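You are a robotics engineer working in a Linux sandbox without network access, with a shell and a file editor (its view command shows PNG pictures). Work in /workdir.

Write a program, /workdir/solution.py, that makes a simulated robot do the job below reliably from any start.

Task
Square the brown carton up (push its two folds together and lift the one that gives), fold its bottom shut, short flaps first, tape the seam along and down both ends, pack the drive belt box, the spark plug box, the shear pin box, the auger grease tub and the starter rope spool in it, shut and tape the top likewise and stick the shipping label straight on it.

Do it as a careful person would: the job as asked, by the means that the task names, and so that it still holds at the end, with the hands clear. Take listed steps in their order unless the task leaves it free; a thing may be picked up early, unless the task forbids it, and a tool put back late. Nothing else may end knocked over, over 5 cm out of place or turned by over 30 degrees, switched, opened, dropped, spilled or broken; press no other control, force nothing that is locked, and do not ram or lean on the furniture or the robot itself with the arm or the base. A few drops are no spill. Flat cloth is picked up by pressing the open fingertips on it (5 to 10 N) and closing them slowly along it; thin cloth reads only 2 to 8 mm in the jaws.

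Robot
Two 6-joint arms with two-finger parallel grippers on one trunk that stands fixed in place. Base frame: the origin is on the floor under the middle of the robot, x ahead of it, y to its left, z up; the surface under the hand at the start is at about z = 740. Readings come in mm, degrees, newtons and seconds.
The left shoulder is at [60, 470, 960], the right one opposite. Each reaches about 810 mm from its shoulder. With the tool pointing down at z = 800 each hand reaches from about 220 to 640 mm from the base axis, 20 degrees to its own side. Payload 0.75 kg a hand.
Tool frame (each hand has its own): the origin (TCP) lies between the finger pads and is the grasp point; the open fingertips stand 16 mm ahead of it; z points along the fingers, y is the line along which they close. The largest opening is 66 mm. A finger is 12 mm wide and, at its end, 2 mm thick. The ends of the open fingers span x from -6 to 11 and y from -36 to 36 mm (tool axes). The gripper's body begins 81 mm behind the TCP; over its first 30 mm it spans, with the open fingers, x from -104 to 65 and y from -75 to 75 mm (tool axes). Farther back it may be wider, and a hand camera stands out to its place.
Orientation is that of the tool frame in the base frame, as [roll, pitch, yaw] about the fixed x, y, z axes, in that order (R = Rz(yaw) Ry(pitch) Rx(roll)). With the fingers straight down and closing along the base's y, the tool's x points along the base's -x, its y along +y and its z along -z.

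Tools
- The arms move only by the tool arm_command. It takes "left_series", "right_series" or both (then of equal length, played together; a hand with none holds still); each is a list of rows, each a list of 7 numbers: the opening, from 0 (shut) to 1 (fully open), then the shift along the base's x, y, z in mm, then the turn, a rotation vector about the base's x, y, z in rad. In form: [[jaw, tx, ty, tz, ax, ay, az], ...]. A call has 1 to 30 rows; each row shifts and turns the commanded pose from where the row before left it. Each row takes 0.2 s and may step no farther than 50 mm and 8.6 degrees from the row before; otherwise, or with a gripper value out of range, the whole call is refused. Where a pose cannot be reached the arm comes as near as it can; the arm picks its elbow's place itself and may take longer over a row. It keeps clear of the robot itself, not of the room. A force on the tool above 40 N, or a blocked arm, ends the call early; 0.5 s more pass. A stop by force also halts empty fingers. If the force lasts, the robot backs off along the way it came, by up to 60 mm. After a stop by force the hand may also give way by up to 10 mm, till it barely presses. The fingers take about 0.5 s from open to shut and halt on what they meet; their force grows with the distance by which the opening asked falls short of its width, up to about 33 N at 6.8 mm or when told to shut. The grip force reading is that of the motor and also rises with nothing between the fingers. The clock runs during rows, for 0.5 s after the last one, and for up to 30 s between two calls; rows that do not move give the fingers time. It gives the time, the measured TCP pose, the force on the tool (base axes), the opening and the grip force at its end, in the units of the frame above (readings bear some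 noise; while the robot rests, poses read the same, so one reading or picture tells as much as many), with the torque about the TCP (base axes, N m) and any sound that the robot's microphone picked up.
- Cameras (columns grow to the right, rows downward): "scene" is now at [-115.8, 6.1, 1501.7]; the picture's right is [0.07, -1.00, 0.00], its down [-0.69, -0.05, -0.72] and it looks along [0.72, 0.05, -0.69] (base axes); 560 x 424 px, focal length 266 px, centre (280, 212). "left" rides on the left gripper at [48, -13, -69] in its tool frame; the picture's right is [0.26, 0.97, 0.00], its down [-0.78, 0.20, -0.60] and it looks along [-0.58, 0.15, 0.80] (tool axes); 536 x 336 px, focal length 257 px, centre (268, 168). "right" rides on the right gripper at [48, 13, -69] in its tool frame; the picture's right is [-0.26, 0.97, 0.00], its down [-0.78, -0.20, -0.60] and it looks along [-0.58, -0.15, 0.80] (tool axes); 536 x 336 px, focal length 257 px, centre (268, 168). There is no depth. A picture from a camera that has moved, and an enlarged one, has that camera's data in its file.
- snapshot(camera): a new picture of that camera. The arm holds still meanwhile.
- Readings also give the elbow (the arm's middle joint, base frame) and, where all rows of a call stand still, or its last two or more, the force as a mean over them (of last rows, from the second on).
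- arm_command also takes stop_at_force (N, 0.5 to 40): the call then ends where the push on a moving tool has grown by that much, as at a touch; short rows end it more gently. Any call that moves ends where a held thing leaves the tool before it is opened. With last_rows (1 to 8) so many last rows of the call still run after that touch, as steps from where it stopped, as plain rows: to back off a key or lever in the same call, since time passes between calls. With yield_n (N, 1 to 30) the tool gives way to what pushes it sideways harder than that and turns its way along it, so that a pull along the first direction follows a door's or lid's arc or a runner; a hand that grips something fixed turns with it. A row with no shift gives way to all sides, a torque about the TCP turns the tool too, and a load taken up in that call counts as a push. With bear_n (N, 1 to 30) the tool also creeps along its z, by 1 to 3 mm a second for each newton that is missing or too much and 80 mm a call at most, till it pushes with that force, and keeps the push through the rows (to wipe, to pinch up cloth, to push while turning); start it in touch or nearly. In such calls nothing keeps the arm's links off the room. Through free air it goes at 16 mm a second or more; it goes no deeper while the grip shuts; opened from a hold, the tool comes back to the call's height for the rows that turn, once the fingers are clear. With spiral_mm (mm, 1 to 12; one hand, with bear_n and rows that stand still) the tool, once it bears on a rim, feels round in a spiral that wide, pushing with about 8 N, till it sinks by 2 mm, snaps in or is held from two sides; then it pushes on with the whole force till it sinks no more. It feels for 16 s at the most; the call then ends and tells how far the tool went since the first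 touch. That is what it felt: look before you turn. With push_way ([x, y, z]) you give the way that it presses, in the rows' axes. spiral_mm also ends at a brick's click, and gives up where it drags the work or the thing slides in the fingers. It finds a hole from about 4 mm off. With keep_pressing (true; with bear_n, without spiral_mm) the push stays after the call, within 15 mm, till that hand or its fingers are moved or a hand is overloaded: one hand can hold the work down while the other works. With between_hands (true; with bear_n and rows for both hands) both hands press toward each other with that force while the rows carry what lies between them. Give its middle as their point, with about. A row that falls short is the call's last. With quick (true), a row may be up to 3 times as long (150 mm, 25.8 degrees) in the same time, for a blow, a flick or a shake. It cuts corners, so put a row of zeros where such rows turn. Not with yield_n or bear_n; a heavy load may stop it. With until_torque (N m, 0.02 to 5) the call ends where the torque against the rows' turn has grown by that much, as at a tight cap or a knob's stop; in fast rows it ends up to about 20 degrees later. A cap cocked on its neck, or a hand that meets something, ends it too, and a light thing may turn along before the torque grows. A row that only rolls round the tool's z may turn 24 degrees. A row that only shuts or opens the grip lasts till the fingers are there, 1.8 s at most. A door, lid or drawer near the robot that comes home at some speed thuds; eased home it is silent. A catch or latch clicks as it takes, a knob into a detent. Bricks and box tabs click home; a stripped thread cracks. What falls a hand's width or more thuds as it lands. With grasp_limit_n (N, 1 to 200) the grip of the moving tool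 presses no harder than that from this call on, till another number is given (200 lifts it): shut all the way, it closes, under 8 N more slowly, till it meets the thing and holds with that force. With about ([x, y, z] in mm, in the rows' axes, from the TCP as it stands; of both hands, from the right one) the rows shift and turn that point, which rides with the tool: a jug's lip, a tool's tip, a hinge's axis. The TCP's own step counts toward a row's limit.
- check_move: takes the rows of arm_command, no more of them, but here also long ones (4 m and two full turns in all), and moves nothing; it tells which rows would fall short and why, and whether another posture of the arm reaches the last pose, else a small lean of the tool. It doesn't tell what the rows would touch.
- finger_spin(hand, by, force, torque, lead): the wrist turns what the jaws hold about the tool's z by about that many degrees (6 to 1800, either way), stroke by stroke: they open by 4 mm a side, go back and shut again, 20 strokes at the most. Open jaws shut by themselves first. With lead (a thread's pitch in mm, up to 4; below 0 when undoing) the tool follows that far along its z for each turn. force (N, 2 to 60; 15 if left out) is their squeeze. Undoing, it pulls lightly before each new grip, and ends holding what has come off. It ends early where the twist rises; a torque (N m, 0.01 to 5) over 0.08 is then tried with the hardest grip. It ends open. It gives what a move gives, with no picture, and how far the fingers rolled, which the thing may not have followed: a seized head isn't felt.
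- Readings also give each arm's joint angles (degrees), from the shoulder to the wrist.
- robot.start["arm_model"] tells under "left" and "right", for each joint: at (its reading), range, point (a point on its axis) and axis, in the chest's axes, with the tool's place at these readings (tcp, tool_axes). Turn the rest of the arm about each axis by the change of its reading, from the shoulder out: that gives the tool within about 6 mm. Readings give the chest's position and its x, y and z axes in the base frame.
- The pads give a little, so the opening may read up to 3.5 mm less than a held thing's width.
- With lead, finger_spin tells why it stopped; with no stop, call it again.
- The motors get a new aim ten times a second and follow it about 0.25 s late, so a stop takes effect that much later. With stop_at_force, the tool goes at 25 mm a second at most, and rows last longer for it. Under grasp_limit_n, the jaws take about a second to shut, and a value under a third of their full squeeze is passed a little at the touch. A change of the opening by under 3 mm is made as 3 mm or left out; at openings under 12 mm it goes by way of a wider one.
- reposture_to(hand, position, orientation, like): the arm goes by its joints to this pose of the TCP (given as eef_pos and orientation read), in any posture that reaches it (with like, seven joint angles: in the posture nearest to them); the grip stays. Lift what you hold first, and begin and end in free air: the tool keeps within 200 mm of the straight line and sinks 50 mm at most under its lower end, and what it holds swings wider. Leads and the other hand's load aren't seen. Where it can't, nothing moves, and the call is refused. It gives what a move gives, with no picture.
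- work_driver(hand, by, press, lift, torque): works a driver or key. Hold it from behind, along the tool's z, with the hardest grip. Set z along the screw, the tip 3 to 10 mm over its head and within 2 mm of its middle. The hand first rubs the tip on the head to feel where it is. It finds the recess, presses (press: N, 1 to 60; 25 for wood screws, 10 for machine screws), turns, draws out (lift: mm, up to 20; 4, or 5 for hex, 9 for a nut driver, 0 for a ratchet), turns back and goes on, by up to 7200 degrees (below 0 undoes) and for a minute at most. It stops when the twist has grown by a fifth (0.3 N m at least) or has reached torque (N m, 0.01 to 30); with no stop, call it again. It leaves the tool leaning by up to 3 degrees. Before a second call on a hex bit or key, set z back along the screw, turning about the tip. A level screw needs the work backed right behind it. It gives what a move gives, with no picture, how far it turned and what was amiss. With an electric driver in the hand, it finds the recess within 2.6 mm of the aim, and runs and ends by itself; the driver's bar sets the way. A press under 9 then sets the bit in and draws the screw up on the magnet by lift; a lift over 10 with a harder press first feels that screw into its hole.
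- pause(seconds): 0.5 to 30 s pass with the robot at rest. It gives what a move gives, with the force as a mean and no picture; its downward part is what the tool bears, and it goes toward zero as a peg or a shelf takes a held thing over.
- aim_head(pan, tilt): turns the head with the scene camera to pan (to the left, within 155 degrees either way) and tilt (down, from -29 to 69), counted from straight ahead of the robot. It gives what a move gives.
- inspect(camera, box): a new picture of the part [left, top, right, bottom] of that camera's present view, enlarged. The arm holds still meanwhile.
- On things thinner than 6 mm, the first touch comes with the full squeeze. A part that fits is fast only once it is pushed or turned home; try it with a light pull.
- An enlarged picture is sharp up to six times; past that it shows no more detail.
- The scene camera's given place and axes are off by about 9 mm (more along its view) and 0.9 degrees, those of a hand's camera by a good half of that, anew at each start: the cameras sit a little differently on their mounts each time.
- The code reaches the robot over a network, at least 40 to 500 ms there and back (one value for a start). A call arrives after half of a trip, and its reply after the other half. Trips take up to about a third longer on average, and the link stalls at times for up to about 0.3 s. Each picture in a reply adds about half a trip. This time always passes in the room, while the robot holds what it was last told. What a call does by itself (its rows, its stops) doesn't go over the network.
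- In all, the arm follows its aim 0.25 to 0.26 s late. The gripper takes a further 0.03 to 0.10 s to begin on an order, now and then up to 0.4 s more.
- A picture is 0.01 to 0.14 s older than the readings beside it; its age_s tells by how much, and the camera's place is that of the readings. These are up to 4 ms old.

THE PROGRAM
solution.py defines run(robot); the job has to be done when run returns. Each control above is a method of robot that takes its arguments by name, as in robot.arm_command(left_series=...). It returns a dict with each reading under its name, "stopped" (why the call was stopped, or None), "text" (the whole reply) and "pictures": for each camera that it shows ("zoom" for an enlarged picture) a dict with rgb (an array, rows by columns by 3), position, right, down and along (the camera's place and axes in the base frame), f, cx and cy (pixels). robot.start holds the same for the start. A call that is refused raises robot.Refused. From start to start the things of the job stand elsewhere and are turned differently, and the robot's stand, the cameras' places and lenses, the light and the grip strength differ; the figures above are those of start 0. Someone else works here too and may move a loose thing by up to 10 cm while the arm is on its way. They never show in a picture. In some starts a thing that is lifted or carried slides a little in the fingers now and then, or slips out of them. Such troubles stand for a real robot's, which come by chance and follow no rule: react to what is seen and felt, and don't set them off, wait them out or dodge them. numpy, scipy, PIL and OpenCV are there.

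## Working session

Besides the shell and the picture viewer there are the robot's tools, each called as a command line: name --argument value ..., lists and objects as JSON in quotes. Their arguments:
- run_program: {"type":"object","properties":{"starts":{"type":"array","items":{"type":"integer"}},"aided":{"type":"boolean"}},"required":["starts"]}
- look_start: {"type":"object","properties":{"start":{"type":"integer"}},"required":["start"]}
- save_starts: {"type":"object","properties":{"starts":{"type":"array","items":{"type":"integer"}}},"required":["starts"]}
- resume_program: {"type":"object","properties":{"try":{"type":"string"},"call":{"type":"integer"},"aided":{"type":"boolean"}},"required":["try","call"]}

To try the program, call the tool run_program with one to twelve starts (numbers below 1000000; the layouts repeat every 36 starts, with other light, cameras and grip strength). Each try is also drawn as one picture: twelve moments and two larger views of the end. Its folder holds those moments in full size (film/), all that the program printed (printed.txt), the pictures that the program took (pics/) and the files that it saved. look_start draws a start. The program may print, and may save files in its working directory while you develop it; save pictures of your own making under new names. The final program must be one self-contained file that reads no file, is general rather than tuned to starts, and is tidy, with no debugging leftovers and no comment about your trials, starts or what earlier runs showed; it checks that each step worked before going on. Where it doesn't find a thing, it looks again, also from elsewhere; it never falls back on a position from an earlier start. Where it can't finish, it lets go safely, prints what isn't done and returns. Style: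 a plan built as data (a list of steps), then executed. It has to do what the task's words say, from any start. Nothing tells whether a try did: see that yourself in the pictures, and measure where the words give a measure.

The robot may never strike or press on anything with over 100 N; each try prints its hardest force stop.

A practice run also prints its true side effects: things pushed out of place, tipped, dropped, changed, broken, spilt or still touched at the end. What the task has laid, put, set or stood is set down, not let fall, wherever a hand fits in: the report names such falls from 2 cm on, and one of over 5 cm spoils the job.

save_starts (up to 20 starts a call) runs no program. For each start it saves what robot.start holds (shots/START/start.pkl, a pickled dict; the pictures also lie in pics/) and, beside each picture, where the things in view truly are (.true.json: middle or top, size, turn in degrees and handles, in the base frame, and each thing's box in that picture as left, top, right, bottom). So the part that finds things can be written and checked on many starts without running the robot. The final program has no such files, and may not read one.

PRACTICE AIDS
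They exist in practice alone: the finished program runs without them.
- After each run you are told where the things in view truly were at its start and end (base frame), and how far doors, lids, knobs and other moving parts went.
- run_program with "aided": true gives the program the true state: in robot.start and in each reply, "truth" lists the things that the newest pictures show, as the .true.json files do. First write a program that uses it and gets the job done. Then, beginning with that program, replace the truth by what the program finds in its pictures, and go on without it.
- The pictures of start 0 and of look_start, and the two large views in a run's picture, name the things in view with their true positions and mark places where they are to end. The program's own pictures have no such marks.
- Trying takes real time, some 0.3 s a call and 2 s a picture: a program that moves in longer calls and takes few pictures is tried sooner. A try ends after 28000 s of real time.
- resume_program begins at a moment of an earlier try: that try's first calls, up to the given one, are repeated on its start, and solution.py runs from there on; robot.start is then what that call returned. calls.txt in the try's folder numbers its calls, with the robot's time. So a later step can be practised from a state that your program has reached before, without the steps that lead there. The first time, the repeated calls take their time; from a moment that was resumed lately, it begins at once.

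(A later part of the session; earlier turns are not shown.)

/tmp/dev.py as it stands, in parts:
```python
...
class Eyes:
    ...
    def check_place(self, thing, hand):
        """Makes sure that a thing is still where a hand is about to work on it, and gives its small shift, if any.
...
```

```bash
cd /workdir; grep -n -B8 -A14 '!!' runs/095_start116/log.txt | cut -c1-170; sed -n 425,500p runs/095_start118/log.txt | cut -c1-200
```

```text
349-   find_carton #346 1.5s  q 0.72 341 12 844 m136 t92 up1.00 fl [  0. -18.  -2. -20.] | expected 344 9 844 m136 t90 up1.00 fl [ -0. -17.  -2. -17.] | true 345 11 843 m
350-== 20 pack the drive belt box #346 t757 real 1306
351-   find #347 0.1s  q 0.97 drive belt box 426 547 753 11 err 0 1 0 0 
352-  #348 |l 432 545 827 e -1 -3 2 F -5 -2 0 w66 || none 
353-  #349 |l 433 548 823 e 1 0 -1 F -6 -1 1 w66 
354-   check_place #350 0.1s  Good drive belt box 426 547 753 11 err 0 1 0 0 
355-  #351 |l 433 550 785 e 0 2 1 F 2 -1 2 w66 
356-  #352 |l 430 549 764 e 6 2 14 F -1 3 34 w66 
357:   !! clock: 767.1 stopped in row 1 (left hand): the force on the tool passed its limit at 49 N (the readings are from after the stop); the commanded pose is now the 
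358-  #353 |l 430 549 765 e 6 2 15 F -3 -1 9 w66 
359-PRINT Trouble as I pack the drive belt box: a move ended early: stopped in row 1 (left hand): the force on the tool passed its limit at 49 N (the readings are from af
360-  #354 |l 438 551 850 e -2 0 -4 F -2 0 -3 w66 
361-  #355 |l 357 444 1023 e 1 0 -1 F 5 0 2 w66 
362-   find_carton #356 1.2s  q 0.73 341 12 844 m136 t92 up1.00 fl [  0. -18.  -2. -20.] | expected 341 12 844 m136 t92 up1.00 fl [  0. -18.  -2. -20.] | true 345 11 843 
363-   find #359 0.4s  q -0.52 -1.00 0.93 tape gun 512 -575 769 0 err -4 -3 0 -1 
364-   find #359 0.2s  q 0.17 -1.00 1.02 label 609 -409 815 -11 err -3 0 0 0 
365-   find #359 0.0s  q 0.93 -1.00 -1.00 drive belt box 394 514 753 8 err 1 1 0 0 
366-   find #359 0.0s  q 0.87 -1.00 -1.00 spark plug box 593 548 752 10 err 2 2 0 2 
367-   find #359 0.0s  q 0.89 -1.00 -1.00 shear pin box 290 523 754 11 err 0 2 0 1 
368-   find #359 0.0s  q 0.60 -1.00 -1.00 auger grease tub 468 459 758 0 err -2 1 0 0 
369-   find #359 0.1s  q 0.89 -1.00 -1.00 starter rope spool 359 429 755 0 err -3 -1 0 0 
370-   find #360 0.1s  q 0.95 drive belt box 393 514 753 8 err 0 1 0 0 
371-  #361 |l 400 514 827 e 1 -1 3 F -6 -1 1 w66 || 345 11 843 m136 t93 up1.00 fl [ nan -19.   0. -20.] far [nan nan nan nan] 
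  #416 |l 572 545 825 e 2 1 0 F 2 0 -2 w66 
   check_place #417 0.1s  Good shear pin box 564 542 754 9 err -3 4 0 2 
  #418 |l 569 541 783 e -3 -2 -1 F 2 1 1 w66 
  #419 |l 570 545 780 e -1 1 -5 F 0 0 -3 w66 
  #420 |l 573 543 790 e 2 0 6 F 3 0 -3 w66 
  #421 |l 571 543 784 e 0 -1 -1 F -10 -2 1 w66 
  #422 |l 563 543 750 e 1 1 -1 F 2 0 1 w66 
  #423 |l 562 543 748 e -1 0 -1 F 7 2 8 w41 
  #424 |l 564 543 806 e 1 1 0 F 1 0 -5 w41 
  #425 |l 321 67 952 e 3 0 2 F -1 3 -1 w41 || 346 -1 843 m141 t93 up1.00 fl [ nan -18.  -1. -18.] far [nan 90. 90. 90.] 
  #426 |l 317 65 949 e -1 -2 -1 F 5 -9 0 w41 
  #427 |l 317 68 947 e -1 1 -3 F 6 -11 1 w41 
  #428 |l 318 67 953 e 0 0 3 F 1 -2 -2 w41 
  #429 |l 318 66 952 e -1 -1 2 F 2 0 -1 w41 
  #430 |l 317 72 775 e -1 5 -5 F -5 8 0 w41 
  #431 |l 319 63 770 e 1 -4 6 F -5 8 3 w41 
  #432 |l 319 62 770 e 0 -1 -1 F -2 4 2 w52 
  #433 |l 319 69 951 e 1 2 1 F -4 5 -3 w52 
  #434 |l 355 442 1022 e -2 -2 -2 F 5 0 2 w52 || 346 -1 843 m141 t93 up1.00 fl [ nan -18.  -1. -18.] far [nan nan nan nan] 
   find_carton #435 1.3s  q 0.62 346 2 844 m142 t92 up1.00 fl [  0. -14.  -3. -18.] | expected 346 2 844 m142 t92 up1.00 fl [  0. -14.  -3. -18.]
   shows_in_carton #436 0.1s  True shear pin box 319 65 768 -38 err -2 2 7 1
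== 23 pack the auger grease tub #436 t912 real 1576
   find #437 0.1s  q 0.88 auger grease tub 401 354 758 0 err -3 2 0 0 
  #438 |l 401 355 826 e -1 0 2 F 1 0 3 w66 || 346 -1 843 m141 t93 up1.00 fl [ nan -18.  nan -18.] far [nan 90. 90. 90.] 
   check_place #439 0.1s  Good auger grease tub 401 354 758 0 err -3 2 0 0 
  #440 |l 401 353 783 e -1 -1 -1 F 1 0 2 w66 
  #441 |l 402 358 747 e 1 4 -2 F -1 0 2 w66 
  #442 |l 402 353 747 e 1 -1 -2 F 3 0 -3 w66 
  #443 |l 402 352 749 e 0 -1 1 F 3 0 1 w46 
  #444 |l 402 355 804 e 0 1 0 F -1 0 -4 w46 
  #445 |l 310 -18 955 e 0 -3 5 F -4 7 -3 w46 || 346 -1 843 m141 t93 up1.00 fl [ nan -18.  -1. -18.] far [nan 90. 90. 90.] 
  #446 |l 311 -14 945 e 1 1 -5 F 6 -9 0 w46 
  #447 |l 310 -14 948 e 0 1 -2 F 4 -6 -1 w46 
  #448 |l 310 -15 949 e 0 0 0 F -1 2 -4 w46 
  #449 |l 309 -12 780 e -1 3 1 F 0 -1 1 w46 
  #450 |l 310 -17 766 e 0 -2 1 F -3 8 3 w46 || 345 -1 843 m141 t93 up1.00 fl [ nan -18.  -1. -18.] far [nan 90. 90. 90.] 
  #451 |l 310 -18 766 e 0 -1 0 F -3 5 2 w59 || 345 -2 843 m142 t93 up1.00 fl [ nan -18.  -1. -18.] far [nan 90. 90. 90.] 
  #452 |l 311 -10 950 e 1 4 1 F 0 0 -1 w59 || 345 -1 843 m142 t93 up1.00 fl [ nan -18.  -1. -18.] far [nan 90. 90. 90.] 
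  #453 |l 356 440 1024 e -1 -4 0 F 5 0 2 w59 || 345 -1 843 m142 t93 up1.00 fl [ nan -18.  -1. -18.] far [nan nan nan nan] 
   find_carton #454 1.1s  q 0.63 346 2 844 m142 t92 up1.00 fl [  0.   4.  -2. -18.] | expected 346 2 844 m142 t92 up1.00 fl [  0. -14.  -3. -18.]
   shows_in_carton #455 0.1s  False auger grease tub 312 -13 773 -38 err 1 10 9 0
  #460 |l 222 417 1013 e -1 2 -1 F 4 -1 1 w66 || none 
  #462 |l 355 447 1024 e -1 3 0 F -4 0 -1 w66 
  #463 |l 243 165 1014 e 0 -7 0 F -2 4 -2 w66 || 345 -1 843 m142 t93 up1.00 fl [ nan -18.  -1. -18.] far [nan 90. nan 90.] 
  #465 |l 356 448 1025 e -1 4 0 F 5 0 1 w66 || none 
   find #465 0.4s  q -1.00 -1.00 -1.00 -1.00 -1.00 0.58 auger grease tub 313 -24 758 0 err 2 -1 -6 0 PACKED
== 24 pack the starter rope spool #465 t960 real 1652
   find #466 0.1s  q 0.92 starter rope spool 424 452 755 0 err -4 2 0 0 
PRINT Trouble as I pack the starter rope spool: there is no way to pack the starter rope spool.
   find_carton #467 1.4s  q 0.63 346 2 844 m142 t92 up1.00 fl [  0. -15.  -2. -18.] | expected 346 2 844 m142 t92 up1.00 fl [  0.   4.  -2. -18.]
   find #470 0.4s  q -1.00 -0.03 0.90 tape gun 549 -512 769 -15 err 8 7 0 2 
   find #470 0.3s  q -1.00 1.02 1.01 label 574 -270 815 -8 err 3 5 0 0 
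   find #470 0.1s  q 0.85 -1.00 -1.00 starter rope spool 423 450 755 0 err -5 0 0 0 
  #471 |l 261 73 946 e 4 1 1 F -3 5 -1 w50 || 345 -1 843 m142 t93 up1.00 fl [ -1. -18.  -1. -18.] far [nan 90. nan 90.] 
  #472 |l 256 70 946 e -1 -1 1 F 1 -3 1 w50 
   check_place #473 0.2s  Carton  
  #474 |l 256 71 885 e -2 0 0 F 1 -1 2 w50 || 345 -1 843 m142 t93 up1.00 fl [ -1. -18.  nan -18.] far [90. 90. nan 90.] 
  #475 |l 256 71 884 e 0 0 -1 F -1 2 1 w2 || 344 -1 843 m141 t93 up1.00 fl [ -1. -18.  nan -18.] far [90. 90. nan 90.] 
  #476 |l 266 86 884 e 2 1 -1 F 4 -6 -1 w2 || 348 7 843 m136 t93 up1.00 fl [ -0. -18.  nan -18.] far [90. 90. nan 90.] 
  #477 |l 265 86 884 e 1 1 -1 F 4 -6 -3 w2 || 347 7 843 m136 t93 up1.00 fl [  0. -18.  nan -18.] far [90. 90. nan 90.] 
  #478 |l 263 85 885 e -2 -1 1 F 2 -4 -1 w30 || 346 7 843 m136 t93 up1.00 fl [  0. -18.  nan -18.] far [90. 90. nan 90.] 
  #479 |l 266 85 947 e 1 0 2 F 1 1 -4 w30 || 346 7 843 m136 t93 up1.00 fl [  0. -18.  -1. -18.] far [90. nan nan 90.] 
  #480 |l 356 441 1024 e 0 -3 0 F 5 -1 2 w30 || 346 7 843 m136 t93 up1.00 fl [  0. -18.  -1. -18.] far [nan nan nan nan] 
   find_carton #481 1.7s  q 0.65 347 11 844 m136 t92 up1.00 fl [  2. -16.  -3. -18.] | expected 345 8 844 m136 t92 up1.00 fl [  0. -15.  -2. -18.] | true 346 7 843 m136 t93 up1.00 fl [  0. -18.  -1. -
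   find #482 0.1s  q 0.92 starter rope spool 424 452 755 0 err -4 2 0 0 
  #483 |l 430 453 825 e -3 2 1 F -6 1 0 w66 
  #484 |l 435 452 823 e 2 1 -1 F -6 0 0 w66 
   check_place #485 0.1s  Good starter rope spool 424 452 755 0 err -4 2 0 0 
  #486 |l 434 453 784 e 0 1 0 F 2 1 2 w66 || 346 7 843 m136 t93 up1.00 fl [ nan -18.  -1. -18.] far [nan nan nan 90.] 
  #487 |l 422 451 750 e 0 -1 -1 F 1 0 3 w66 
  #488 |l 421 450 749 e 0 0 -1 F 0 0 7 w43 
  #489 |l 424 452 808 e 2 1 1 F -1 -1 -3 w43 
  #490 |l 271 38 949 e 1 -1 -3 F -5 8 -2 w43 || 346 7 843 m136 t93 up1.00 fl [ nan -18.  -1. -18.] far [nan 90. 90. 90.] 
  #491 |l 270 40 949 e 0 1 -2 F 5 -8 -1 w43 
  #492 |l 269 38 954 e 0 0 3 F 2 -4 -1 w43 
  #493 |l 270 38 954 e 0 -1 2 F -1 3 0 w43 
```

```bash
cd /workdir; sed -n 362,424p runs/095_start118/log.txt | cut -c1-200
```

```text
== 18 slide the carton into reach to pack it #354 t740 real 1278
  #355 |l 456 164 937 e 2 -3 -8 F -6 4 -2 w50 || 392 68 843 m55 t93 up1.00 fl [-0.  1.  0. -0.] far [90. nan nan 90.] 
  #356 |l 452 168 944 e -1 1 -1 F 8 -5 1 w50 
   check_place #357 0.2s  Carton  
  #358 |l 452 166 887 e -2 0 2 F 2 -1 3 w50 || 392 68 843 m55 t93 up1.00 fl [-0.  1. nan -0.] far [90. 90. nan 90.] 
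  #359 |l 453 166 886 e 1 0 -1 F 5 -2 11 w2 || 391 68 843 m55 t93 up1.00 fl [ 0.  1. nan -0.] far [90. 90. nan 90.] 
  #360 |l 266 87 887 e 2 0 2 F -1 6 2 w2 || 348 6 844 m135 t93 up1.00 fl [-2.  1. nan -0.] far [90. 90. nan 90.] 
  #361 |l 266 86 887 e 2 0 2 F 5 0 13 w2 || 347 6 843 m135 t93 up1.00 fl [-2.  1. nan -0.] far [90. 90. nan 90.] 
  #362 |l 266 87 887 e 2 0 2 F 5 1 17 w2 || 348 6 843 m135 t93 up1.00 fl [-2.  1. nan -0.] far [90. 90. nan 90.] 
  #363 |l 264 87 887 e 1 1 2 F 3 3 14 w2 || 347 7 844 m135 t93 up1.00 fl [-1.  1. nan -0.] far [90. 90. nan 90.] 
  #364 |l 256 88 879 e -8 1 -8 F 2 -1 2 w30 || 347 7 843 m135 t93 up1.00 fl [-1.  1. nan -0.] far [90. 90. nan 90.] 
  #365 |l 266 85 947 e 3 -1 2 F 0 0 -3 w30 || 347 7 843 m135 t93 up1.00 fl [-1.  1.  0. -0.] far [90. nan nan 90.] 
  #366 |l 355 440 1023 e -1 -5 -1 F 5 -1 2 w30 || 347 7 843 m135 t93 up1.00 fl [-1.  1.  0. -0.] far [nan nan nan nan] 
   find_carton #367 1.6s  q 0.67 349 10 844 m135 t92 up1.00 fl [ 0. -2. -2. -1.] | expected 345 8 844 m136 t92 up1.00 fl [-2.  0.  2. -2.] | true 347 7 843 m135 t93 up1.00 fl [-1.  1.  0. -0.]
== 19 spread the long top flaps #367 t764 real 1318
  #368 |l 378 40 949 e 2 2 4 F -4 4 -1 w0 |r 321 -14 938 e 0 4 -7 F -3 -5 0 w0 || 347 7 843 m135 t93 up1.00 fl [-1.  1.  0. -0.] far [nan 90. nan nan] 
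  #369 |l 376 39 943 e -1 1 -3 F 2 -2 2 w0 |r 322 -17 946 e 1 0 0 F 0 1 -3 w0 || 348 7 843 m135 t93 up1.00 fl [-1.  1.  0. -0.] far [nan nan nan 90.] 
  #370 |l 376 38 944 e 0 0 -1 F -5 6 -2 w0 
   check_place #371 0.3s  Carton  
  #372 |l 419 83 892 e -5 -4 8 F 0 -2 8 w0 |r 278 -64 891 e 5 2 8 F 5 6 4 w0 || 348 6 843 m135 t93 up1.00 fl [ -1. -36.   0. -34.] far [nan 90. nan 90.] 
  #374 |l 416 77 949 e 4 3 -5 F 0 0 -3 w0 |r 284 -55 945 e -2 -1 -8 F 1 0 -4 w0 || 347 7 843 m134 t93 up1.00 fl [ -1. -18.   0. -18.] far [nan 90. nan nan] 
  #375 |l 357 446 1023 e 0 2 -1 F 4 -1 2 w0 |r 354 -445 1022 e -2 -1 -2 F 5 0 2 w0 || 347 7 843 m134 t93 up1.00 fl [ -1. -18.   0. -18.] far [nan nan nan nan] 
   find_carton #376 1.9s  q 0.67 347 12 844 m136 t90 up1.00 fl [  2. -18.  -3. -18.] | expected 349 10 844 m135 t90 up1.00 fl [  0. -17.  -2. -17.] | true 347 7 843 m134 t93 up1.00 fl [ -1. -18.   0. 
== 20 pack the drive belt box #376 t791 real 1365
   find #377 0.1s  q 0.97 drive belt box 285 430 753 120 err -1 3 0 0 
  #378 |l 285 428 827 e -2 1 3 F 2 0 2 w66 || 347 7 843 m134 t93 up1.00 fl [ nan -18.   0. -18.] far [nan nan nan 90.] 
  #379 |l 286 426 823 e -1 -1 -1 F -4 1 2 w66 
   check_place #380 0.1s  Good drive belt box 285 430 753 120 err -1 3 0 0 
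  #381 |l 289 426 786 e 1 -1 1 F 1 1 3 w66 || 347 7 843 m134 t93 up1.00 fl [ nan -18.   0. -18.] far [nan 90. nan 90.] 
  #382 |l 286 431 749 e 1 0 -1 F 1 -2 3 w66 
  #383 |l 286 431 748 e 0 0 -1 F 3 0 6 w46 
  #384 |l 285 430 804 e 0 0 -1 F 0 1 -4 w46 || 347 7 843 m134 t93 up1.00 fl [ nan -18.   0. -18.] far [nan nan nan 90.] 
  #385 |l 402 7 953 e 2 0 3 F -6 9 -4 w46 || 347 7 843 m134 t93 up1.00 fl [ nan -18.   0. -18.] far [nan 90. 90. 90.] 
  #386 |l 399 7 947 e 0 0 -3 F 3 -7 -1 w46 
  #387 |l 399 7 951 e -1 0 1 F 6 -11 2 w46 
  #388 |l 399 8 779 e -1 1 -1 F 1 -2 1 w46 
  #389 |l 400 5 765 e 1 -2 0 F -2 3 1 w46 
  #390 |l 401 4 766 e 1 -2 1 F -4 6 1 w58 || 348 8 843 m134 t93 up1.00 fl [ nan -18.   0. -18.] far [nan 90. 90. 90.] 
  #391 |l 400 10 949 e 0 3 -1 F -6 10 -3 w58 
  #392 |l 354 442 1025 e -2 -2 1 F 4 0 2 w58 || 348 7 843 m134 t93 up1.00 fl [ nan -18.   0. -18.] far [nan nan nan nan] 
   find_carton #393 1.4s  q 0.65 348 12 844 m134 t92 up1.00 fl [  1. -18.  -2. -18.] | expected 347 12 844 m136 t90 up1.00 fl [  2. -18.  -3. -18.] | true 348 8 843 m134 t93 up1.00 fl [ -1. -18.   0. 
   shows_in_carton #394 0.1s  True drive belt box 399 7 768 136 err -3 5 8 0
== 21 pack the spark plug box #394 t830 real 1438
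   find #395 0.1s  q 0.90 spark plug box 429 545 752 12 err -2 4 0 2 
  #396 |l 433 548 823 e -2 1 -1 F -5 -1 1 w56 || none 
   check_place #397 0.1s  Good spark plug box 440 552 752 12 err 9 11 0 2 SHIFTED
  #398 |l 449 555 785 e 1 1 1 F -5 -1 1 w56 
  #399 |l 439 552 751 e 0 0 1 F 1 1 2 w56 
  #400 |l 439 551 750 e 0 -1 -1 F -2 0 5 w25 
  #401 |l 441 552 806 e 2 0 0 F 2 0 -3 w25 
  #402 |l 483 431 1023 e -2 -1 -1 F 5 1 1 w25 || 348 7 843 m134 t93 up1.00 fl [ nan -18.   0. -18.] far [nan nan nan nan] 
  #404 |l 365 -53 948 e 0 0 0 F -6 9 -2 w25 || 348 8 843 m134 t93 up1.00 fl [ nan -18.   0. -18.] far [nan 90. 90. 90.] 
  #405 |l 364 -55 776 e -1 -1 -2 F 2 -2 2 w25 || 341 -5 843 m142 t93 up1.00 fl [ nan -18.  -2. -18.] far [nan 90. 90. 90.] 
  #406 |l 365 -57 773 e 1 -4 10 F -2 -1 14 w25 || 343 -7 843 m142 t93 up1.00 fl [ nan -18.  -2. -18.] far [nan 90. 90. 90.] 
  #407 |l 366 -54 764 e 1 4 -8 F 1 -3 4 w36 || 345 -1 843 m141 t93 up1.00 fl [ nan -18.  -2. -18.] far [nan 90. 90. 90.] 
  #408 |l 364 -53 947 e 0 0 -1 F 0 0 -2 w36 || 346 -1 843 m141 t93 up1.00 fl [ nan -18.  -1. -18.] far [nan 90. 90. 90.] 
  #409 |l 538 429 1160 e 2 1 -3 F 6 -2 0 w36 || none 
  #411 |l 359 445 1022 e 2 1 -2 F -2 0 -2 w36 
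   find_carton #412 1.9s  q 0.63 346 2 844 m142 t92 up1.00 fl [  0. -14.  -3. -18.] | expected 348 12 844 m134 t92 up1.00 fl [  1. -18.  -2. -18.]
   shows_in_carton #413 0.1s  True spark plug box 364 -52 764 134 err -12 15 4 -8
== 22 pack the shear pin box #413 t873 real 1518
   find #414 0.1s  q 0.87 shear pin box 564 542 754 9 err -3 4 0 2 
  #415 |l 567 544 820 e -3 1 -4 F -10 -2 0 w66 
```

```bash
cd /workdir; for f in runs/08[4-9]_*/log.txt runs/09*/log.txt; do grep -B6 "check_place.*\(SHIFTED\|STUCK\)" $f | grep "find #\|check_place.*\(SHIFTED\|STUCK\)" | sed "s|^|${f:5:12}|" | cut -c1-150; done; grep -c "check_place.*Good" runs/08[4-9]_*/log.txt runs/09*/log.txt | awk -F: '{s+=$2} END{print s}'
```

```text
084_start45/   check_place #169 0.4s STUCK Carton  
084_start45/   find #365 0.1s  q 0.91 spark plug box 306 455 752 -4 err 3 -2 0 0 
084_start45/   check_place #367 0.0s STUCK Good spark plug box 306 455 752 -4 err 3 -2 0 0 
089_start37/   find #109 0.1s  q 0.95 0.94 -1.00 drive belt box 732 259 753 94 err -3 0 0 0 
089_start37/   find #109 0.0s  q 0.83 -1.00 -1.00 spark plug box 545 547 752 9 err -3 0 0 1 
089_start37/   find #109 0.0s  q 0.75 0.75 -1.00 shear pin box 447 152 754 45 err -1 -1 0 -2 
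089_start37/   find #109 0.1s  q 0.19 0.76 -1.00 auger grease tub 599 81 758 0 err -4 -1 0 0 
089_start37/   find #109 0.1s  q 0.86 -1.00 -1.00 starter rope spool 426 547 755 0 err -6 -3 0 0 
089_start37/   check_place #111 0.1s STUCK Good drive belt box 732 259 753 94 err -3 0 0 0 
089_start40/   find #89 0.1s  q 0.48 0.98 -1.00 drive belt box 598 83 753 106 err 0 3 0 0 
089_start40/   find #89 0.0s  q 0.85 -1.00 -1.00 spark plug box 305 544 752 18 err -3 1 0 0 
089_start40/   find #89 0.0s  q 0.91 -1.00 -1.00 shear pin box 362 390 754 152 err -3 2 0 -1 
089_start40/   find #89 0.0s  q 0.90 -1.00 -1.00 auger grease tub 422 540 758 0 err -5 0 0 0 
089_start40/   find #89 0.1s  q 0.77 -1.00 -1.00 starter rope spool 530 543 755 0 err -6 0 0 0 
089_start40/   check_place #91 0.1s STUCK Good drive belt box 598 83 753 106 err 0 3 0 0 
089_start40/   find #358 0.1s  q 0.89 spark plug box 304 543 752 18 err -4 0 0 0 
089_start40/   check_place #360 0.1s STUCK Good spark plug box 304 543 752 18 err -4 0 0 0 
089_start83/   find #59 0.1s  q 0.95 0.95 -1.00 drive belt box 653 184 753 144 err -1 -2 0 0 
089_start83/   find #59 0.0s  q 0.83 -1.00 -1.00 spark plug box 425 544 752 12 err 0 -1 0 1 
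089_start83/   find #59 0.1s  q 0.72 0.72 -1.00 shear pin box 668 318 754 41 err 1 -3 0 -4 
089_start83/   find #59 0.1s  q 0.64 0.64 -1.00 auger grease tub 436 284 758 0 err -2 -2 0 0 
089_start83/   find #59 0.2s  q 0.86 0.35 -1.00 starter rope spool 519 354 755 0 err -4 -3 0 0 
089_start83/   check_place #61 0.1s  Good shear pin box 667 316 754 46 err 0 -5 0 0 SHIFTED
089_start83/   find #347 0.1s  q 0.88 spark plug box 425 543 752 11 err 0 -2 0 0 
089_start83/   check_place #349 0.1s STUCK Good spark plug box 425 543 752 11 err 0 -2 0 0 
093_start37/   find #47 0.0s  q 0.83 -1.00 -1.00 spark plug box 545 547 752 9 err -3 0 0 1 
093_start37/   find #47 0.1s  q 0.76 0.76 -1.00 shear pin box 446 153 754 44 err -2 0 0 -2 
093_start37/   find #47 0.1s  q 0.20 0.76 -1.00 auger grease tub 599 81 758 0 err -4 -1 0 0 
093_start37/   find #47 0.1s  q 0.86 -1.00 -1.00 starter rope spool 426 547 755 0 err -6 -3 0 0 
093_start37/   check_place #50 0.1s STUCK Good drive belt box 759 265 753 99 err -2 0 0 0 
093_start37/   find #64 0.0s  q 0.95 0.94 -1.00 drive belt box 759 265 753 98 err -2 0 0 0 
093_start37/   find #64 0.0s  q 0.83 -1.00 -1.00 spark plug box 545 546 752 9 err -3 -1 0 2 
093_start37/   find #64 0.0s  q 0.76 0.77 -1.00 shear pin box 447 153 754 45 err -1 0 0 -2 
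093_start37/   find #64 0.1s  q 0.20 0.76 -1.00 auger grease tub 599 81 758 0 err -4 -1 0 0 
093_start37/   find #64 0.1s  q 0.86 -1.00 -1.00 starter rope spool 427 546 755 0 err -5 -4 0 0 
093_start37/   check_place #66 0.1s STUCK Good drive belt box 759 265 753 98 err -2 0 0 0 
095_start110   find #341 0.1s  q 0.96 drive belt box 427 545 753 13 err -5 3 0 1 
095_start110   check_place #344 0.1s STUCK Good drive belt box 427 545 753 13 err 29 -42 0 0 
095_start110   find #372 0.1s  q 0.90 spark plug box 259 393 752 125 err -2 2 0 1 
095_start110   check_place #376 0.1s STUCK Good spark plug box 259 393 752 125 err -2 2 0 1 
095_start115   find #118 0.1s  q -1.00 0.95 0.27 drive belt box 572 -57 753 88 err -3 -3 0 0 
095_start115   find #118 0.0s  q 0.84 -1.00 -1.00 spark plug box 303 547 752 18 err 0 0 0 2 
095_start115   find #118 0.0s  q 0.87 -1.00 -1.00 shear pin box 428 429 754 4 err 0 -1 0 4 
095_start115   find #118 0.0s  q 0.57 -1.00 -1.00 auger grease tub 423 544 758 0 err -2 -2 0 0 
095_start115   find #118 0.1s  q 0.88 -1.00 -1.00 starter rope spool 529 541 755 0 err -5 -5 0 0 
095_start115   check_place #120 0.1s STUCK Good drive belt box 572 -57 753 88 err -3 -3 0 0 
095_start115   find #444 0.1s  q 0.90 spark plug box 303 547 752 18 err 0 0 0 0 
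095_start115   check_place #446 0.1s STUCK Good spark plug box 303 547 752 18 err 0 0 0 0 
095_start118   find #43 0.1s  q 0.86 0.86 -1.00 shear pin box 465 249 754 16 err 0 4 0 2 
095_start118   find #43 0.0s  q 0.86 -1.00 -1.00 auger grease tub 402 354 758 0 err -2 2 0 0 
095_start118   find #43 0.1s  q 0.84 0.83 -1.00 starter rope spool 561 241 755 0 err -4 3 0 0 
095_start118   check_place #45 0.1s STUCK Good spark plug box 242 307 752 119 err 0 4 0 1 
095_start118   find #395 0.1s  q 0.90 spark plug box 429 545 752 12 err -2 4 0 2 
095_start118   check_place #397 0.1s  Good spark plug box 440 552 752 12 err 9 11 0 2 SHIFTED
126
```

```bash
cd /workdir; sed -n 1,396p s2/c_sight.py
```

```text
# ---------------------------------------------------------------- pictures

# Tests on a pixel's tones, which count from those of the bench's wood.
COLOURS = {'green': lambda light, rg, gb: (rg < -0.13) & (gb - rg > 0.15),
           'blue': lambda light, rg, gb: (rg < -0.14) & (gb < -0.38),
           'yellow': lambda light, rg, gb: (rg < 0.19) & (rg > -0.13) & (gb > 0.45),
           'red': lambda light, rg, gb: (rg > 0.35) & (gb < 0.3 * rg - 0.05),
           'orange': lambda light, rg, gb: (rg > 0.16) & (gb > 0.22),
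           'warm': lambda light, rg, gb: rg > 0.17,
           'brown': lambda light, rg, gb: (rg - 0.3 * np.minimum(gb, 0.1) > 0.027) & (gb > -0.12),
           'grey': lambda light, rg, gb: (np.abs(rg + 0.1) < 0.13) & (gb < -0.12),
           'dark': lambda light, rg, gb: (rg < 0.1) & (gb < -0.08) & (light < -0.5),
           'pale': lambda light, rg, gb: (np.abs(rg + 0.1) < 0.12) & (gb < -0.12) & (light > -0.45),
           'white': lambda light, rg, gb: (np.abs(rg + 0.1) < 0.12) & (gb < -0.12) & (light > -0.1)}


class View:
    """A picture with the place of its camera (columns of R: right, down, along)."""

    def __init__(self, picture, wood):
        self.rgb, self.wood, self.known = np.asarray(picture['rgb']), wood, {}
        self.f, self.middle = picture['f'], vec(picture['cx'], picture['cy']) - 0.5
        given = np.column_stack([picture['right'], picture['down'], picture['along']])
        self.place = self.given = Pose(picture['position'], Rotation.from_matrix(given).as_matrix())

    def pixels(self, points):
        d = (np.asarray(points, float) - self.place.p) @ self.place.R
        return self.middle + self.f * d[..., :2] / np.maximum(d[..., 2:], 1e-3)

    def rays(self, pixels):
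        """Directions, in the camera's axes, through pixels."""
        flat = (np.asarray(pixels, float) - self.middle) / self.f
        return np.concatenate([flat, np.ones_like(flat[..., :1])], -1)

    def holds(self, pixels, margin=2):
        return np.all((pixels > margin) & (pixels < vec(*self.rgb.shape[1::-1]) - 1 - margin), -1)

    @cached_property
    def tones(self):
        return blur(tones(self.rgb), 0.8) - np.float32(self.wood)

    @cached_property
    def contrast(self):
        """The squares and the product of how fast the tones change to the right and downward."""
        right, down = (cv2.Sobel(self.tones, -1, *order) * np.float32([1, 2, 2]) / 8 for order in ((1, 0), (0, 1)))
        return blur(np.stack([right * right, 2 * right * down, down * down], -1).sum(2), 1.2)

    def sharpness(self, pixels, along):
        """From -1 to 1, how plainly the picture has edges that run along some directions through some pixels."""
        (a, b), c = along.T, sample(self.contrast, pixels[None])[0].T
        over, on = np.sqrt(np.maximum(0, [c[0] * b * b - c[1] * a * b + c[2] * a * a, c[0] * a * a + c[1] * a * b + c[2] * b * b]))
        return (over - on) / (np.abs(over - on) + 0.02)

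    def shows(self, colour):
        return COLOURS[colour](*np.moveaxis(self.tones, -1, 0))

    def patches(self, colour):
        """The contours of the patches of a colour, with the print on them."""
        mask = grown(grown(self.shows(colour), 1), -1).astype(np.uint8)
        return cv2.findContours(mask, cv2.RETR_EXTERNAL, cv2.CHAIN_APPROX_SIMPLE)[0]

    def evidence(self, colour):
        """How much each pixel speaks for a thing of a colour; where it is dark, an arm may be in front of it."""
        if colour.startswith('not '):
            return -self.evidence(colour[4:])
        if colour not in self.known:
            evidence = np.where(self.shows('dark'), -0.3, -1).astype(np.float32)
            self.known[colour] = blur(cv2.drawContours(evidence, self.patches(colour), -1, 1, cv2.FILLED), 1.2)
        return self.known[colour]

    def outline(self, points):
        return cv2.convexHull(np.clip(self.pixels(points), -4000, 4000).astype(np.float32))[:, 0]

    def covered(self, outlines):
        mask = np.zeros(self.rgb.shape[:2], np.uint8)
        for outline in outlines:
            cv2.fillConvexPoly(mask, np.int32(16 * outline), 1, shift=4)
        return mask

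    def total(self, evidence, outlines):
        mask = self.covered(outlines)
        return cv2.mean(evidence, mask)[0] * cv2.countNonZero(mask)

    def hidden(self, point, blocks):
        """The pixels at which some blocks are in front of a thing at a point."""
        def parted(block):
            near, far = block.pose.inv() @ [self.place.p, point]
            return np.any((near * np.sign(far) < block.half) & (np.abs(far) > block.half))

        return self.covered([self.outline(block.corners()) for block in blocks if parted(block)])


def on_level(place, rays, z=TABLE):
    """Where rays from a camera meet a level plane."""
    d = rays @ place.R.T
    return place.p + d * ((z - place.p[2]) / np.minimum(d[..., 2:], -1e-3))


def nudged(place, change):
    """A camera's place after a small shift (mm) and turn (degrees) in its own axes."""
    return place @ Pose(change[:3], from_rotvec(np.radians(change[3:])))


def sample(image, pixels):
    pixels = np.asarray(pixels, np.float32)
    return cv2.remap(image, pixels[..., 0], pixels[..., 1], cv2.INTER_LINEAR, borderMode=cv2.BORDER_REPLICATE)


def blur(image, sigma):
    return cv2.GaussianBlur(image, (0, 0), sigma)


def grown(mask, radius):
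    """A mask widened, or with a radius under zero narrowed, by so many pixels."""
    disc = cv2.getStructuringElement(cv2.MORPH_ELLIPSE, (2 * abs(radius) + 1,) * 2)
    return (cv2.dilate if radius > 0 else cv2.erode)(mask.astype(np.uint8), disc) > 0


def tones(rgb):
    """Log brightness, red against green and green against blue."""
    r, g, b = np.moveaxis(np.log(rgb.astype(np.float32) + 8), -1, 0)
    return np.stack([(r + g + b) / 3, r - g, g - b], -1)


def climb(score, x, steps, halvings):
    """Improves some numbers, a step in one of them at a time, with ever finer steps; gives the score and the numbers."""
    x, best = np.array(x, float), score(x)
    for step in 0.5 ** np.arange(halvings + 1)[:, None] * steps:
        for _ in range(4):
            before = best
            for change in (*np.diag(step)[step > 0], *-np.diag(step)[step > 0]):
                while (new := score(x + change)) > best:
                    x, best = x + change, new
            if best == before:
                break
    return best, x


class Likeness:
    """How well a view shows a thing whose convex parts are given as (points, colour), where it is not hidden."""

    def __init__(self, view, parts, hidden=0):
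        self.view, self.parts = view, [(points, view.evidence(colour) * (1 - hidden)) for points, colour in parts]

    def total(self, pose):
        return sum(self.view.total(evidence, [self.view.outline(pose @ points)]) for points, evidence in self.parts)

    def share(self, pose):
        return self.total(pose) / sum(cv2.contourArea(self.view.outline(pose @ points)) + 1 for points, _ in self.parts)

    def fit(self, pose, turns=True):
        """The best level pose near a given one."""
        def moved(x):
            return pose @ level(*x[:2], 0, x[2])

        pose = moved(climb(lambda x: self.total(moved(x)), np.zeros(3), (8, 8, 8 * turns), 4)[1])
        return Sighting(self.share(pose), pose)


Sighting = namedtuple('Sighting', 'share pose')
NOTHING = Sighting(-1, None)


def best_of(sightings):
    return max(sightings, key=lambda sighting: sighting.share, default=NOTHING)


def search(view, parts, z, yaws, region, blocks):
    """Where in a region, at a height and not behind some blocks, a view shows a thing best; its first part is the one sought."""
    (key, colour), found = parts[0], []
    for patch in sorted(view.patches(colour), key=cv2.contourArea)[-25:]:
        pixel = np.mean(cv2.boxPoints(cv2.minAreaRect(patch)), axis=0)
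        point = on_level(view.place, view.rays(pixel), z + key[:, 2].mean())
        starts = [level(*point, yaw) @ Pose(-key.mean(0)) for yaw in yaws]
        size = cv2.contourArea(patch) / max(cv2.contourArea(view.outline(start @ key)) + 1 for start in starts)
        line = np.linspace(point, view.place.p, 200)
        if region.distance(point) < -5 and 0.15 < size < 1.3 and all(b.distance(line).min() > 4 for b in blocks):
            likeness = Likeness(view, parts, view.hidden(point, blocks))
            found.append(likeness.fit(max(starts, key=likeness.total), len(yaws) > 1))
    return best_of(found)


# Short pieces of the four edges of a panel that reaches from -1 to 1: the middle and the span of each.
EDGES = np.array([(t, 0, side, 1 / 7, 0, 0) for t in np.linspace(-13 / 14, 13 / 14, 14) for side in (-1, 1)]
                 + [(side, 0, t, 0, 0, 2 / 7) for t in np.linspace(-6 / 7, 6 / 7, 7) for side in (-1, 1)])


class CartonLikeness:
    """How well a view shows a carton: by its brown, which counts for little before some printed blocks, and by its edges."""

    def __init__(self, view, printed):
        doubtful = view.covered(view.outline(block.corners()) for block in printed)
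        self.view, self.in_sight = view, 1 - np.float32(view.covered([view.outline(STAND.corners())]))
        self.brown = self.in_sight * np.minimum(view.evidence('brown'), 1 - 0.8 * np.float32(doubtful))

    def area(self, panels):
        return self.view.total(self.brown, [self.view.outline(panel.corners()) for panel in panels])

    def edges(self, panels):
        """The sharpness and the length of each piece of edge that is in sight; pieces that fall together share their length."""
        view = self.view
        p, R, half = (np.array(v) for v in zip(*(([panel.pose.p], panel.pose.R, [panel.half]) for panel in panels)))
        points, spans = ((part * half @ R.transpose(0, 2, 1) + shift).reshape(-1, 3) for part, shift in ((EDGES[:, :3], p), (EDGES[:, 3:], 0)))
        own, eye = (points - p) @ R, (view.place.p - p) @ R
        way = own[..., 1:2] / (own[..., 1:2] - eye[..., 1:2])
        behind = (way[..., 0] > 0) & (np.abs(own[..., 1]) > 1) & (np.abs(own + way * (eye - own)) < half - 1)[..., ::2].all(-1)
        seen = ~behind.any(0) & view.holds(view.pixels(points)) & (sample(self.in_sight, view.pixels(points)[None])[0] > 0.5)
        if not seen.any():
            return np.zeros(1), np.ones(1)
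        pixels = np.float32(view.pixels(points[seen]))
        spans = np.float32(view.pixels((points + spans)[seen])) - pixels
        along = spans / length(spans)[:, None]
        on, off = (np.abs(pixels @ axis.T - (pixels * axis).sum(1)) for axis in (along, along[:, ::-1] * np.float32([1, -1])))
        together = np.clip(1.5 - off / 5, 0, 1) * np.maximum(0, 1 - on / length(spans)) * (along @ along.T) ** 2
        return view.sharpness(pixels, along), length(spans) / together.sum(1)

    def total(self, carton):
        panels = carton.panels()
        sharpness, lengths = self.edges(panels)
        return self.area(panels) + 20 * (sharpness - 0.35) @ lengths

    def share(self, carton):
        sharpness, lengths = self.edges(carton.panels())
        return sharpness @ lengths / lengths.sum()

    def place(self, carton, by_edges):
        """The carton, moved as a whole to where it fits best."""
        def score(x):
            moved = carton.changed(np.r_[x, np.zeros(5)])
            return self.total(moved) if by_edges else self.area(moved.panels())

        steps = vec(4, 4, 2) if by_edges else vec(24, 24, 12)
        return carton.changed(np.r_[climb(score, np.zeros(3), steps, 2)[1], np.zeros(5)])

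    def fit(self, expected):
        """The carton with its place, its shear and its flaps fitted; a flap is sought between where it was and where it should be."""
        def score(x):
            return self.total(carton.changed(x)) - 10 * np.minimum(np.abs(x[4:]), 40).sum()

        def scanned(x, i, changes):
            return max((np.r_[x[:i], change, x[i + 1:]] for change in (x[i], *changes)), key=score)

        carton, x = self.place(self.place(expected, False), True), np.zeros(8)
        loose = carton.loose_sides
        for halvings in (1, 2):
            x = scanned(x, 3, range(-24, 25, 4) if carton.shear > 10 else ())
            for side in loose:
                undone = expected.former[side] - expected.flaps[side]
                x = scanned(x, 4 + side, np.arange(min(undone, 0) - 24, max(undone, 0) + 25, 4))
            x = climb(score, x, vec(2, 2, 1, 2, *(2 * (side in loose) for side in range(4))), halvings)[1]
        carton = carton.changed(x)
        return Sighting(self.share(carton), carton)


# ---------------------------------------------------------------- calibration on the grain of the bench

# The bench as seen from above, a millimetre to the pixel: rows run along x, columns along y.
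CORNER = vec(140, -760, TABLE)
CHART = CORNER + np.moveaxis(np.indices((660, 1520, 1)), 0, -1)[:, :, 0]
MID_BENCH = (np.abs(CHART[..., 0] - 475) < 215) & (np.abs(CHART[..., 1]) < 600)


def wood_tones(views):
    """The tones in which a camera shows the bench's wood."""
    found = []
    for view in views:
        pixels = view.pixels(CHART[::8, ::8][MID_BENCH[::8, ::8]])
        rgb = sample(view.rgb, pixels[None])[0]
        light, rg, gb = tones(rgb).T
        wood = view.holds(pixels) & (rgb.max(-1) < 252) & (np.abs(gb - 0.31) < 0.19) & (np.abs(rg - 0.125) < 0.175)
        if wood.sum() > 100:
            found.append(np.median(tones(rgb[wood & (light > np.percentile(light[wood], 85) - 0.2)]), axis=0))
    if not found:
        raise Stuck('a camera does not find the bench')
    return np.median(found, axis=0)


def wood_grain(view, likely):
    """The fine pattern of the bare wood that a view shows, free of light and shade, and where that wood is."""
    pattern, bare = np.zeros(likely.shape, np.float32), np.zeros(likely.shape, bool)
    coarse = CHART[::10, ::10]
    cells = 10 * np.argwhere(view.holds(view.pixels(coarse)) & (length(coarse - view.place.p) < 2 * (view.place.p[2] - TABLE)))
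    if len(cells) < 80:
        return pattern, bare
    window = tuple(slice(a, b + 1) for a, b in zip(cells.min(0), cells.max(0)))
    pixels = view.pixels(CHART[window])
    chart = sample(view.rgb, pixels)
    seen = view.holds(pixels) & (length(CHART[window] - view.place.p) < 2 * (view.place.p[2] - TABLE))
    lit = seen & likely[window] & (chart.max(-1) > 90)
    if lit.sum() < 5000:
        return pattern, bare
    tone = blur(tones(chart), 1.5)
    tone -= np.median(tone[lit & (tone[..., 0] > np.percentile(tone[lit, 0], 85) - 0.25)], axis=0)
    wood = seen & (np.abs(tone[..., 0] + 0.05) < 0.33) & (np.abs(tone[..., 1]) < 0.06) & (np.abs(tone[..., 2]) < 0.16)
    wood = grown(grown(grown(wood, 6), -15), 5) & grown(seen, -4)
    light, weight = tones(chart)[..., 0] * wood, wood.astype(np.float32)
    fine, broad = (blur(light, s) / (blur(weight, s) + 1e-6) for s in (1.3, 6))
    pattern[window], bare[window] = np.tanh((fine - broad) / 0.04) * wood, wood
    return pattern, bare


class Grain:
    """The pattern of the bench top as the scene camera shows it, to which the hand cameras are tied."""

    def __init__(self, views):
        patterns, bare = np.sum([wood_grain(view, MID_BENCH) for view in views], axis=0, dtype=np.float32)
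        self.pattern, self.bare, self.place = patterns / np.maximum(bare, 1), bare > 0, views[0].place

    def bench(self):
        """The room above the bench, as far as its wood is seen to reach."""
        middle, size, yaw = cv2.minAreaRect(np.float32(CHART[self.bare][:, :2]))
        return Block(level(*middle, TABLE, yaw), (*size, 600))

    def swung(self, view, own, reach):
        """A camera's place, turned by up to so many degrees so that the grain it shows lies best on the pattern."""
        cells = np.argwhere(np.abs(own) > 0.25)
        cells = tuple(cells[np.random.default_rng(0).permutation(len(cells))[:1000]].T)
        rays = ((CHART[cells] - view.place.p) @ view.place.R).astype(np.float32)
        target, best = blur(self.pattern, 1.5), (0.0, view.place)
        across = np.arange(-reach, reach + 0.1, 0.6)
        for roll in np.arange(-reach, reach + 0.1, 1.2):
            turns = view.place.R @ from_rotvec(np.radians(grid(across, across, [roll])))
            d = rays @ turns.transpose(0, 2, 1).astype(np.float32)
            hits = d[..., :2] * (np.float32(TABLE - view.place.p[2]) / d[..., 2:]) + (view.place.p - CORNER)[:2].astype(np.float32)
            scores = sample(target, hits[..., ::-1]) @ own[cells]
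            if scores.max() > best[0]:
                best = scores.max(), Pose(view.place.p, turns[scores.argmax()])
        return best[1]

    def matches(self, own, own_bare, reach, half=20):
        """Patches found in both patterns: their points in each, and weights that tell how sure each direction is."""
        found, edge = [], half + reach
        filled = cv2.blur((own_bare & self.bare).astype(np.float32), (2 * half + 1, 2 * half + 1))
        for i, j in edge + half * np.argwhere(filled[edge:-edge:half, edge:-edge:half] > 0.7):
            fit = cv2.matchTemplate(self.pattern[i - edge:i + edge + 1, j - edge:j + edge + 1],
                                    own[i - half:i + half + 1, j - half:j + half + 1], cv2.TM_CCOEFF_NORMED)
            a, b = np.unravel_index(fit.argmax(), fit.shape)
            if fit[a, b] < 0.6 or not (0 < a < 2 * reach and 0 < b < 2 * reach):
                continue
            c = fit[a - 1:a + 2, b - 1:b + 2].astype(float)
            twist = (c[0, 2] + c[2, 0] - c[0, 0] - c[2, 2]) / 4
            bend, ways = np.linalg.eigh([[2 * c[1, 1] - c[0, 1] - c[2, 1], twist], [twist, 2 * c[1, 1] - c[1, 0] - c[1, 2]]])
            slope = vec(c[2, 1] - c[0, 1], c[1, 2] - c[1, 0]) / 2
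            peak = vec(a, b) - reach + np.clip(ways @ (ways.T @ slope / np.maximum(bend, 0.01)), -1, 1)
            weight = (ways * np.sqrt(np.maximum(bend - 0.008, 0) / (1.05 - fit[a, b]))).T
            found.append((CHART[i, j], CHART[i, j] + [*peak, 0], weight))
        return [np.array(column) for column in zip(*found)] if len(found) >= 15 else None

    def tie(self, view, reach):
        """Rays of a hand camera and of the scene camera that meet on the bench, with their weights; None if unsure."""
        own, own_bare = wood_grain(view, self.bare)
        if own_bare.sum() < 8000:
            return None
        view.place = self.swung(view, own, reach)
        for search in (9, 4):
            found = self.matches(*wood_grain(view, self.bare), search)
            if found is None:
                return None
            rays, (points, weights) = view.rays(view.pixels(found[0])), found[1:]
            change = least_squares(lambda c: np.r_[misses(nudged(view.place, c), rays, points, weights).ravel(), c / 30],
                                   np.zeros(6), loss='cauchy', f_scale=0.5).x
            view.place = nudged(view.place, change)
        good = length(misses(view.place, rays, points, weights)) < 1.0
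        if good.sum() < max(15, 0.6 * len(good)):
            return None
        return rays[good], (points[good] - self.place.p) @ self.place.R, weights[good]


def misses(place, rays, points, weights):
    return np.einsum('nij,nj->ni', weights, (on_level(place, rays) - points)[:, :2])


# How far the joints, a hand camera's mount (twice) and the scene camera may be from what is given for them.
ARM_DOUBT = vec(1.5, 1.5, 1.5, 3, 3, 3, 4, 4, 6, 0.5, 0.5, 0.5)
DOUBT = np.r_[ARM_DOUBT, ARM_DOUBT, 7, 7, 18, 0.9, 0.9, 0.9]


def calibrate(ties, scene):
    """Joint offsets and camera mounts of both arms, and the scene camera's error, that make the ties agree."""
    def tie_misses(x):
        for hand, joints, mount, rays, scene_rays, weights in ties:
            own = x[12 * HANDS.index(hand):][:12]
            place = nudged(forward(hand, joints + own[:6]) @ mount, own[6:])
            yield misses(place, rays, on_level(nudged(scene, x[24:]), scene_rays), weights).ravel()

    def residuals(x):
        return np.concatenate([x / DOUBT] + [m * t / np.sqrt(len(m) + 60) for m, t in zip(tie_misses(x), trust)])

    x = np.zeros(30)
    for _ in range(5):
        spread = np.array([np.sqrt(np.mean(m ** 2)) for m in tie_misses(x)])
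        trust = 5 / np.median(spread) / (1 + (spread / np.median(spread) / 2) ** 2)
        x = least_squares(residuals, x, x_scale=DOUBT, max_nfev=3).x
    return x
```

```bash
cd /workdir; cat sh.py; cat rep.py | head -50; python3 sh.py 095_start118 check_place "pack the spark"
```

```text
# sh.py run kind[,kind] [tag part] : contact sheet of recorded looks
from pv import *
L=[r for r in load(*sys.argv[1].split(',')) if r['kind'] in sys.argv[2].split(',') and (len(sys.argv)<4 or sys.argv[3] in r['tag']) and r['views']]
ims=[];tit=[]
for r in L:
    r2=dict(r,before=r['after']); e=fake_eyes(r2); w=e.V[-1]
    im=paint(w,e,r['kind'] in('find_carton','check_place')) if not os.environ.get('RAW') else w.rgb.copy()
    if r['kind']=='tape_lies':
        im=w.rgb.copy()
        for spots in TAPE_SPOTS[r['args'][0]]: dots(im,w.pixels(e.carton.rim@spots),(0,0,255))
    if r['kind']=='find_gun_in_hand':
        for pts,_ in e.gun.parts: cv2.polylines(im,[np.int32(w.outline(e.rig.pose('right')@e.gun.grip.inv()@pts))],True,(0,255,0),1)
    ims.append(im); tit.append(f"{r['run']} #{r['views'][-1]['n']} {r['tag'][:18]} {r['result'] if isinstance(r['result'],(bool,np.bool_,str)) else ''}")
n=len(ims); cols=int(os.environ.get('C',3 if n<=9 else 4 if n<=16 else 5)); sheet(ims[:30],'/tmp/a.png',cols,min(1,3/cols),tit); print(n)
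"""replays a run's own program on its recorded replies, to get the commands"""
import sys,glob,pickle,os,zlib,base64,numpy as np
d=os.path.abspath(glob.glob(f'runs/{sys.argv[1]}*')[0]); src=open(d+'/solution.py').read()
H=pickle.load(open(d+'/hist.pkl','rb')); S=pickle.load(open(d+'/states.pkl','rb')); st=S[sorted(S)[1]]
start=pickle.load(open('shots/%s/start.pkl'%d.split('start')[-1],'rb')); pics=start['pictures']; pics['zoom']=pics['scene']
g={'__name__':'s'}; exec(src,g)
class G:
    def __init__(s,v): s.place=None
    def tie(s,*a): return (1,2,3)
g['Grain']=G; g['calibrate']=lambda *a: np.r_[st[3]['left']['offset'],st[3]['left']['mount'],st[3]['right']['offset'],st[3]['right']['mount'],st[4]]
class R:
    class Refused(Exception): pass
    def __init__(s): s.i=0; s.start=start; s.calls=[]
    def __getattr__(s,name):
        def f(**k):
            n,nm,tag,r=H[s.i]; assert nm==name,(n,nm,name); s.i+=1; s.calls.append((n,name,tag,k,r)); return dict(r,text='',pictures=pics)
        return f
r=R(); os.makedirs('/tmp/rep',exist_ok=True); os.chdir('/tmp/rep'); g['run'](r); print(len(r.calls))
pickle.dump((start,r.calls),open('/tmp/rep/calls.pkl','wb'))
1
```

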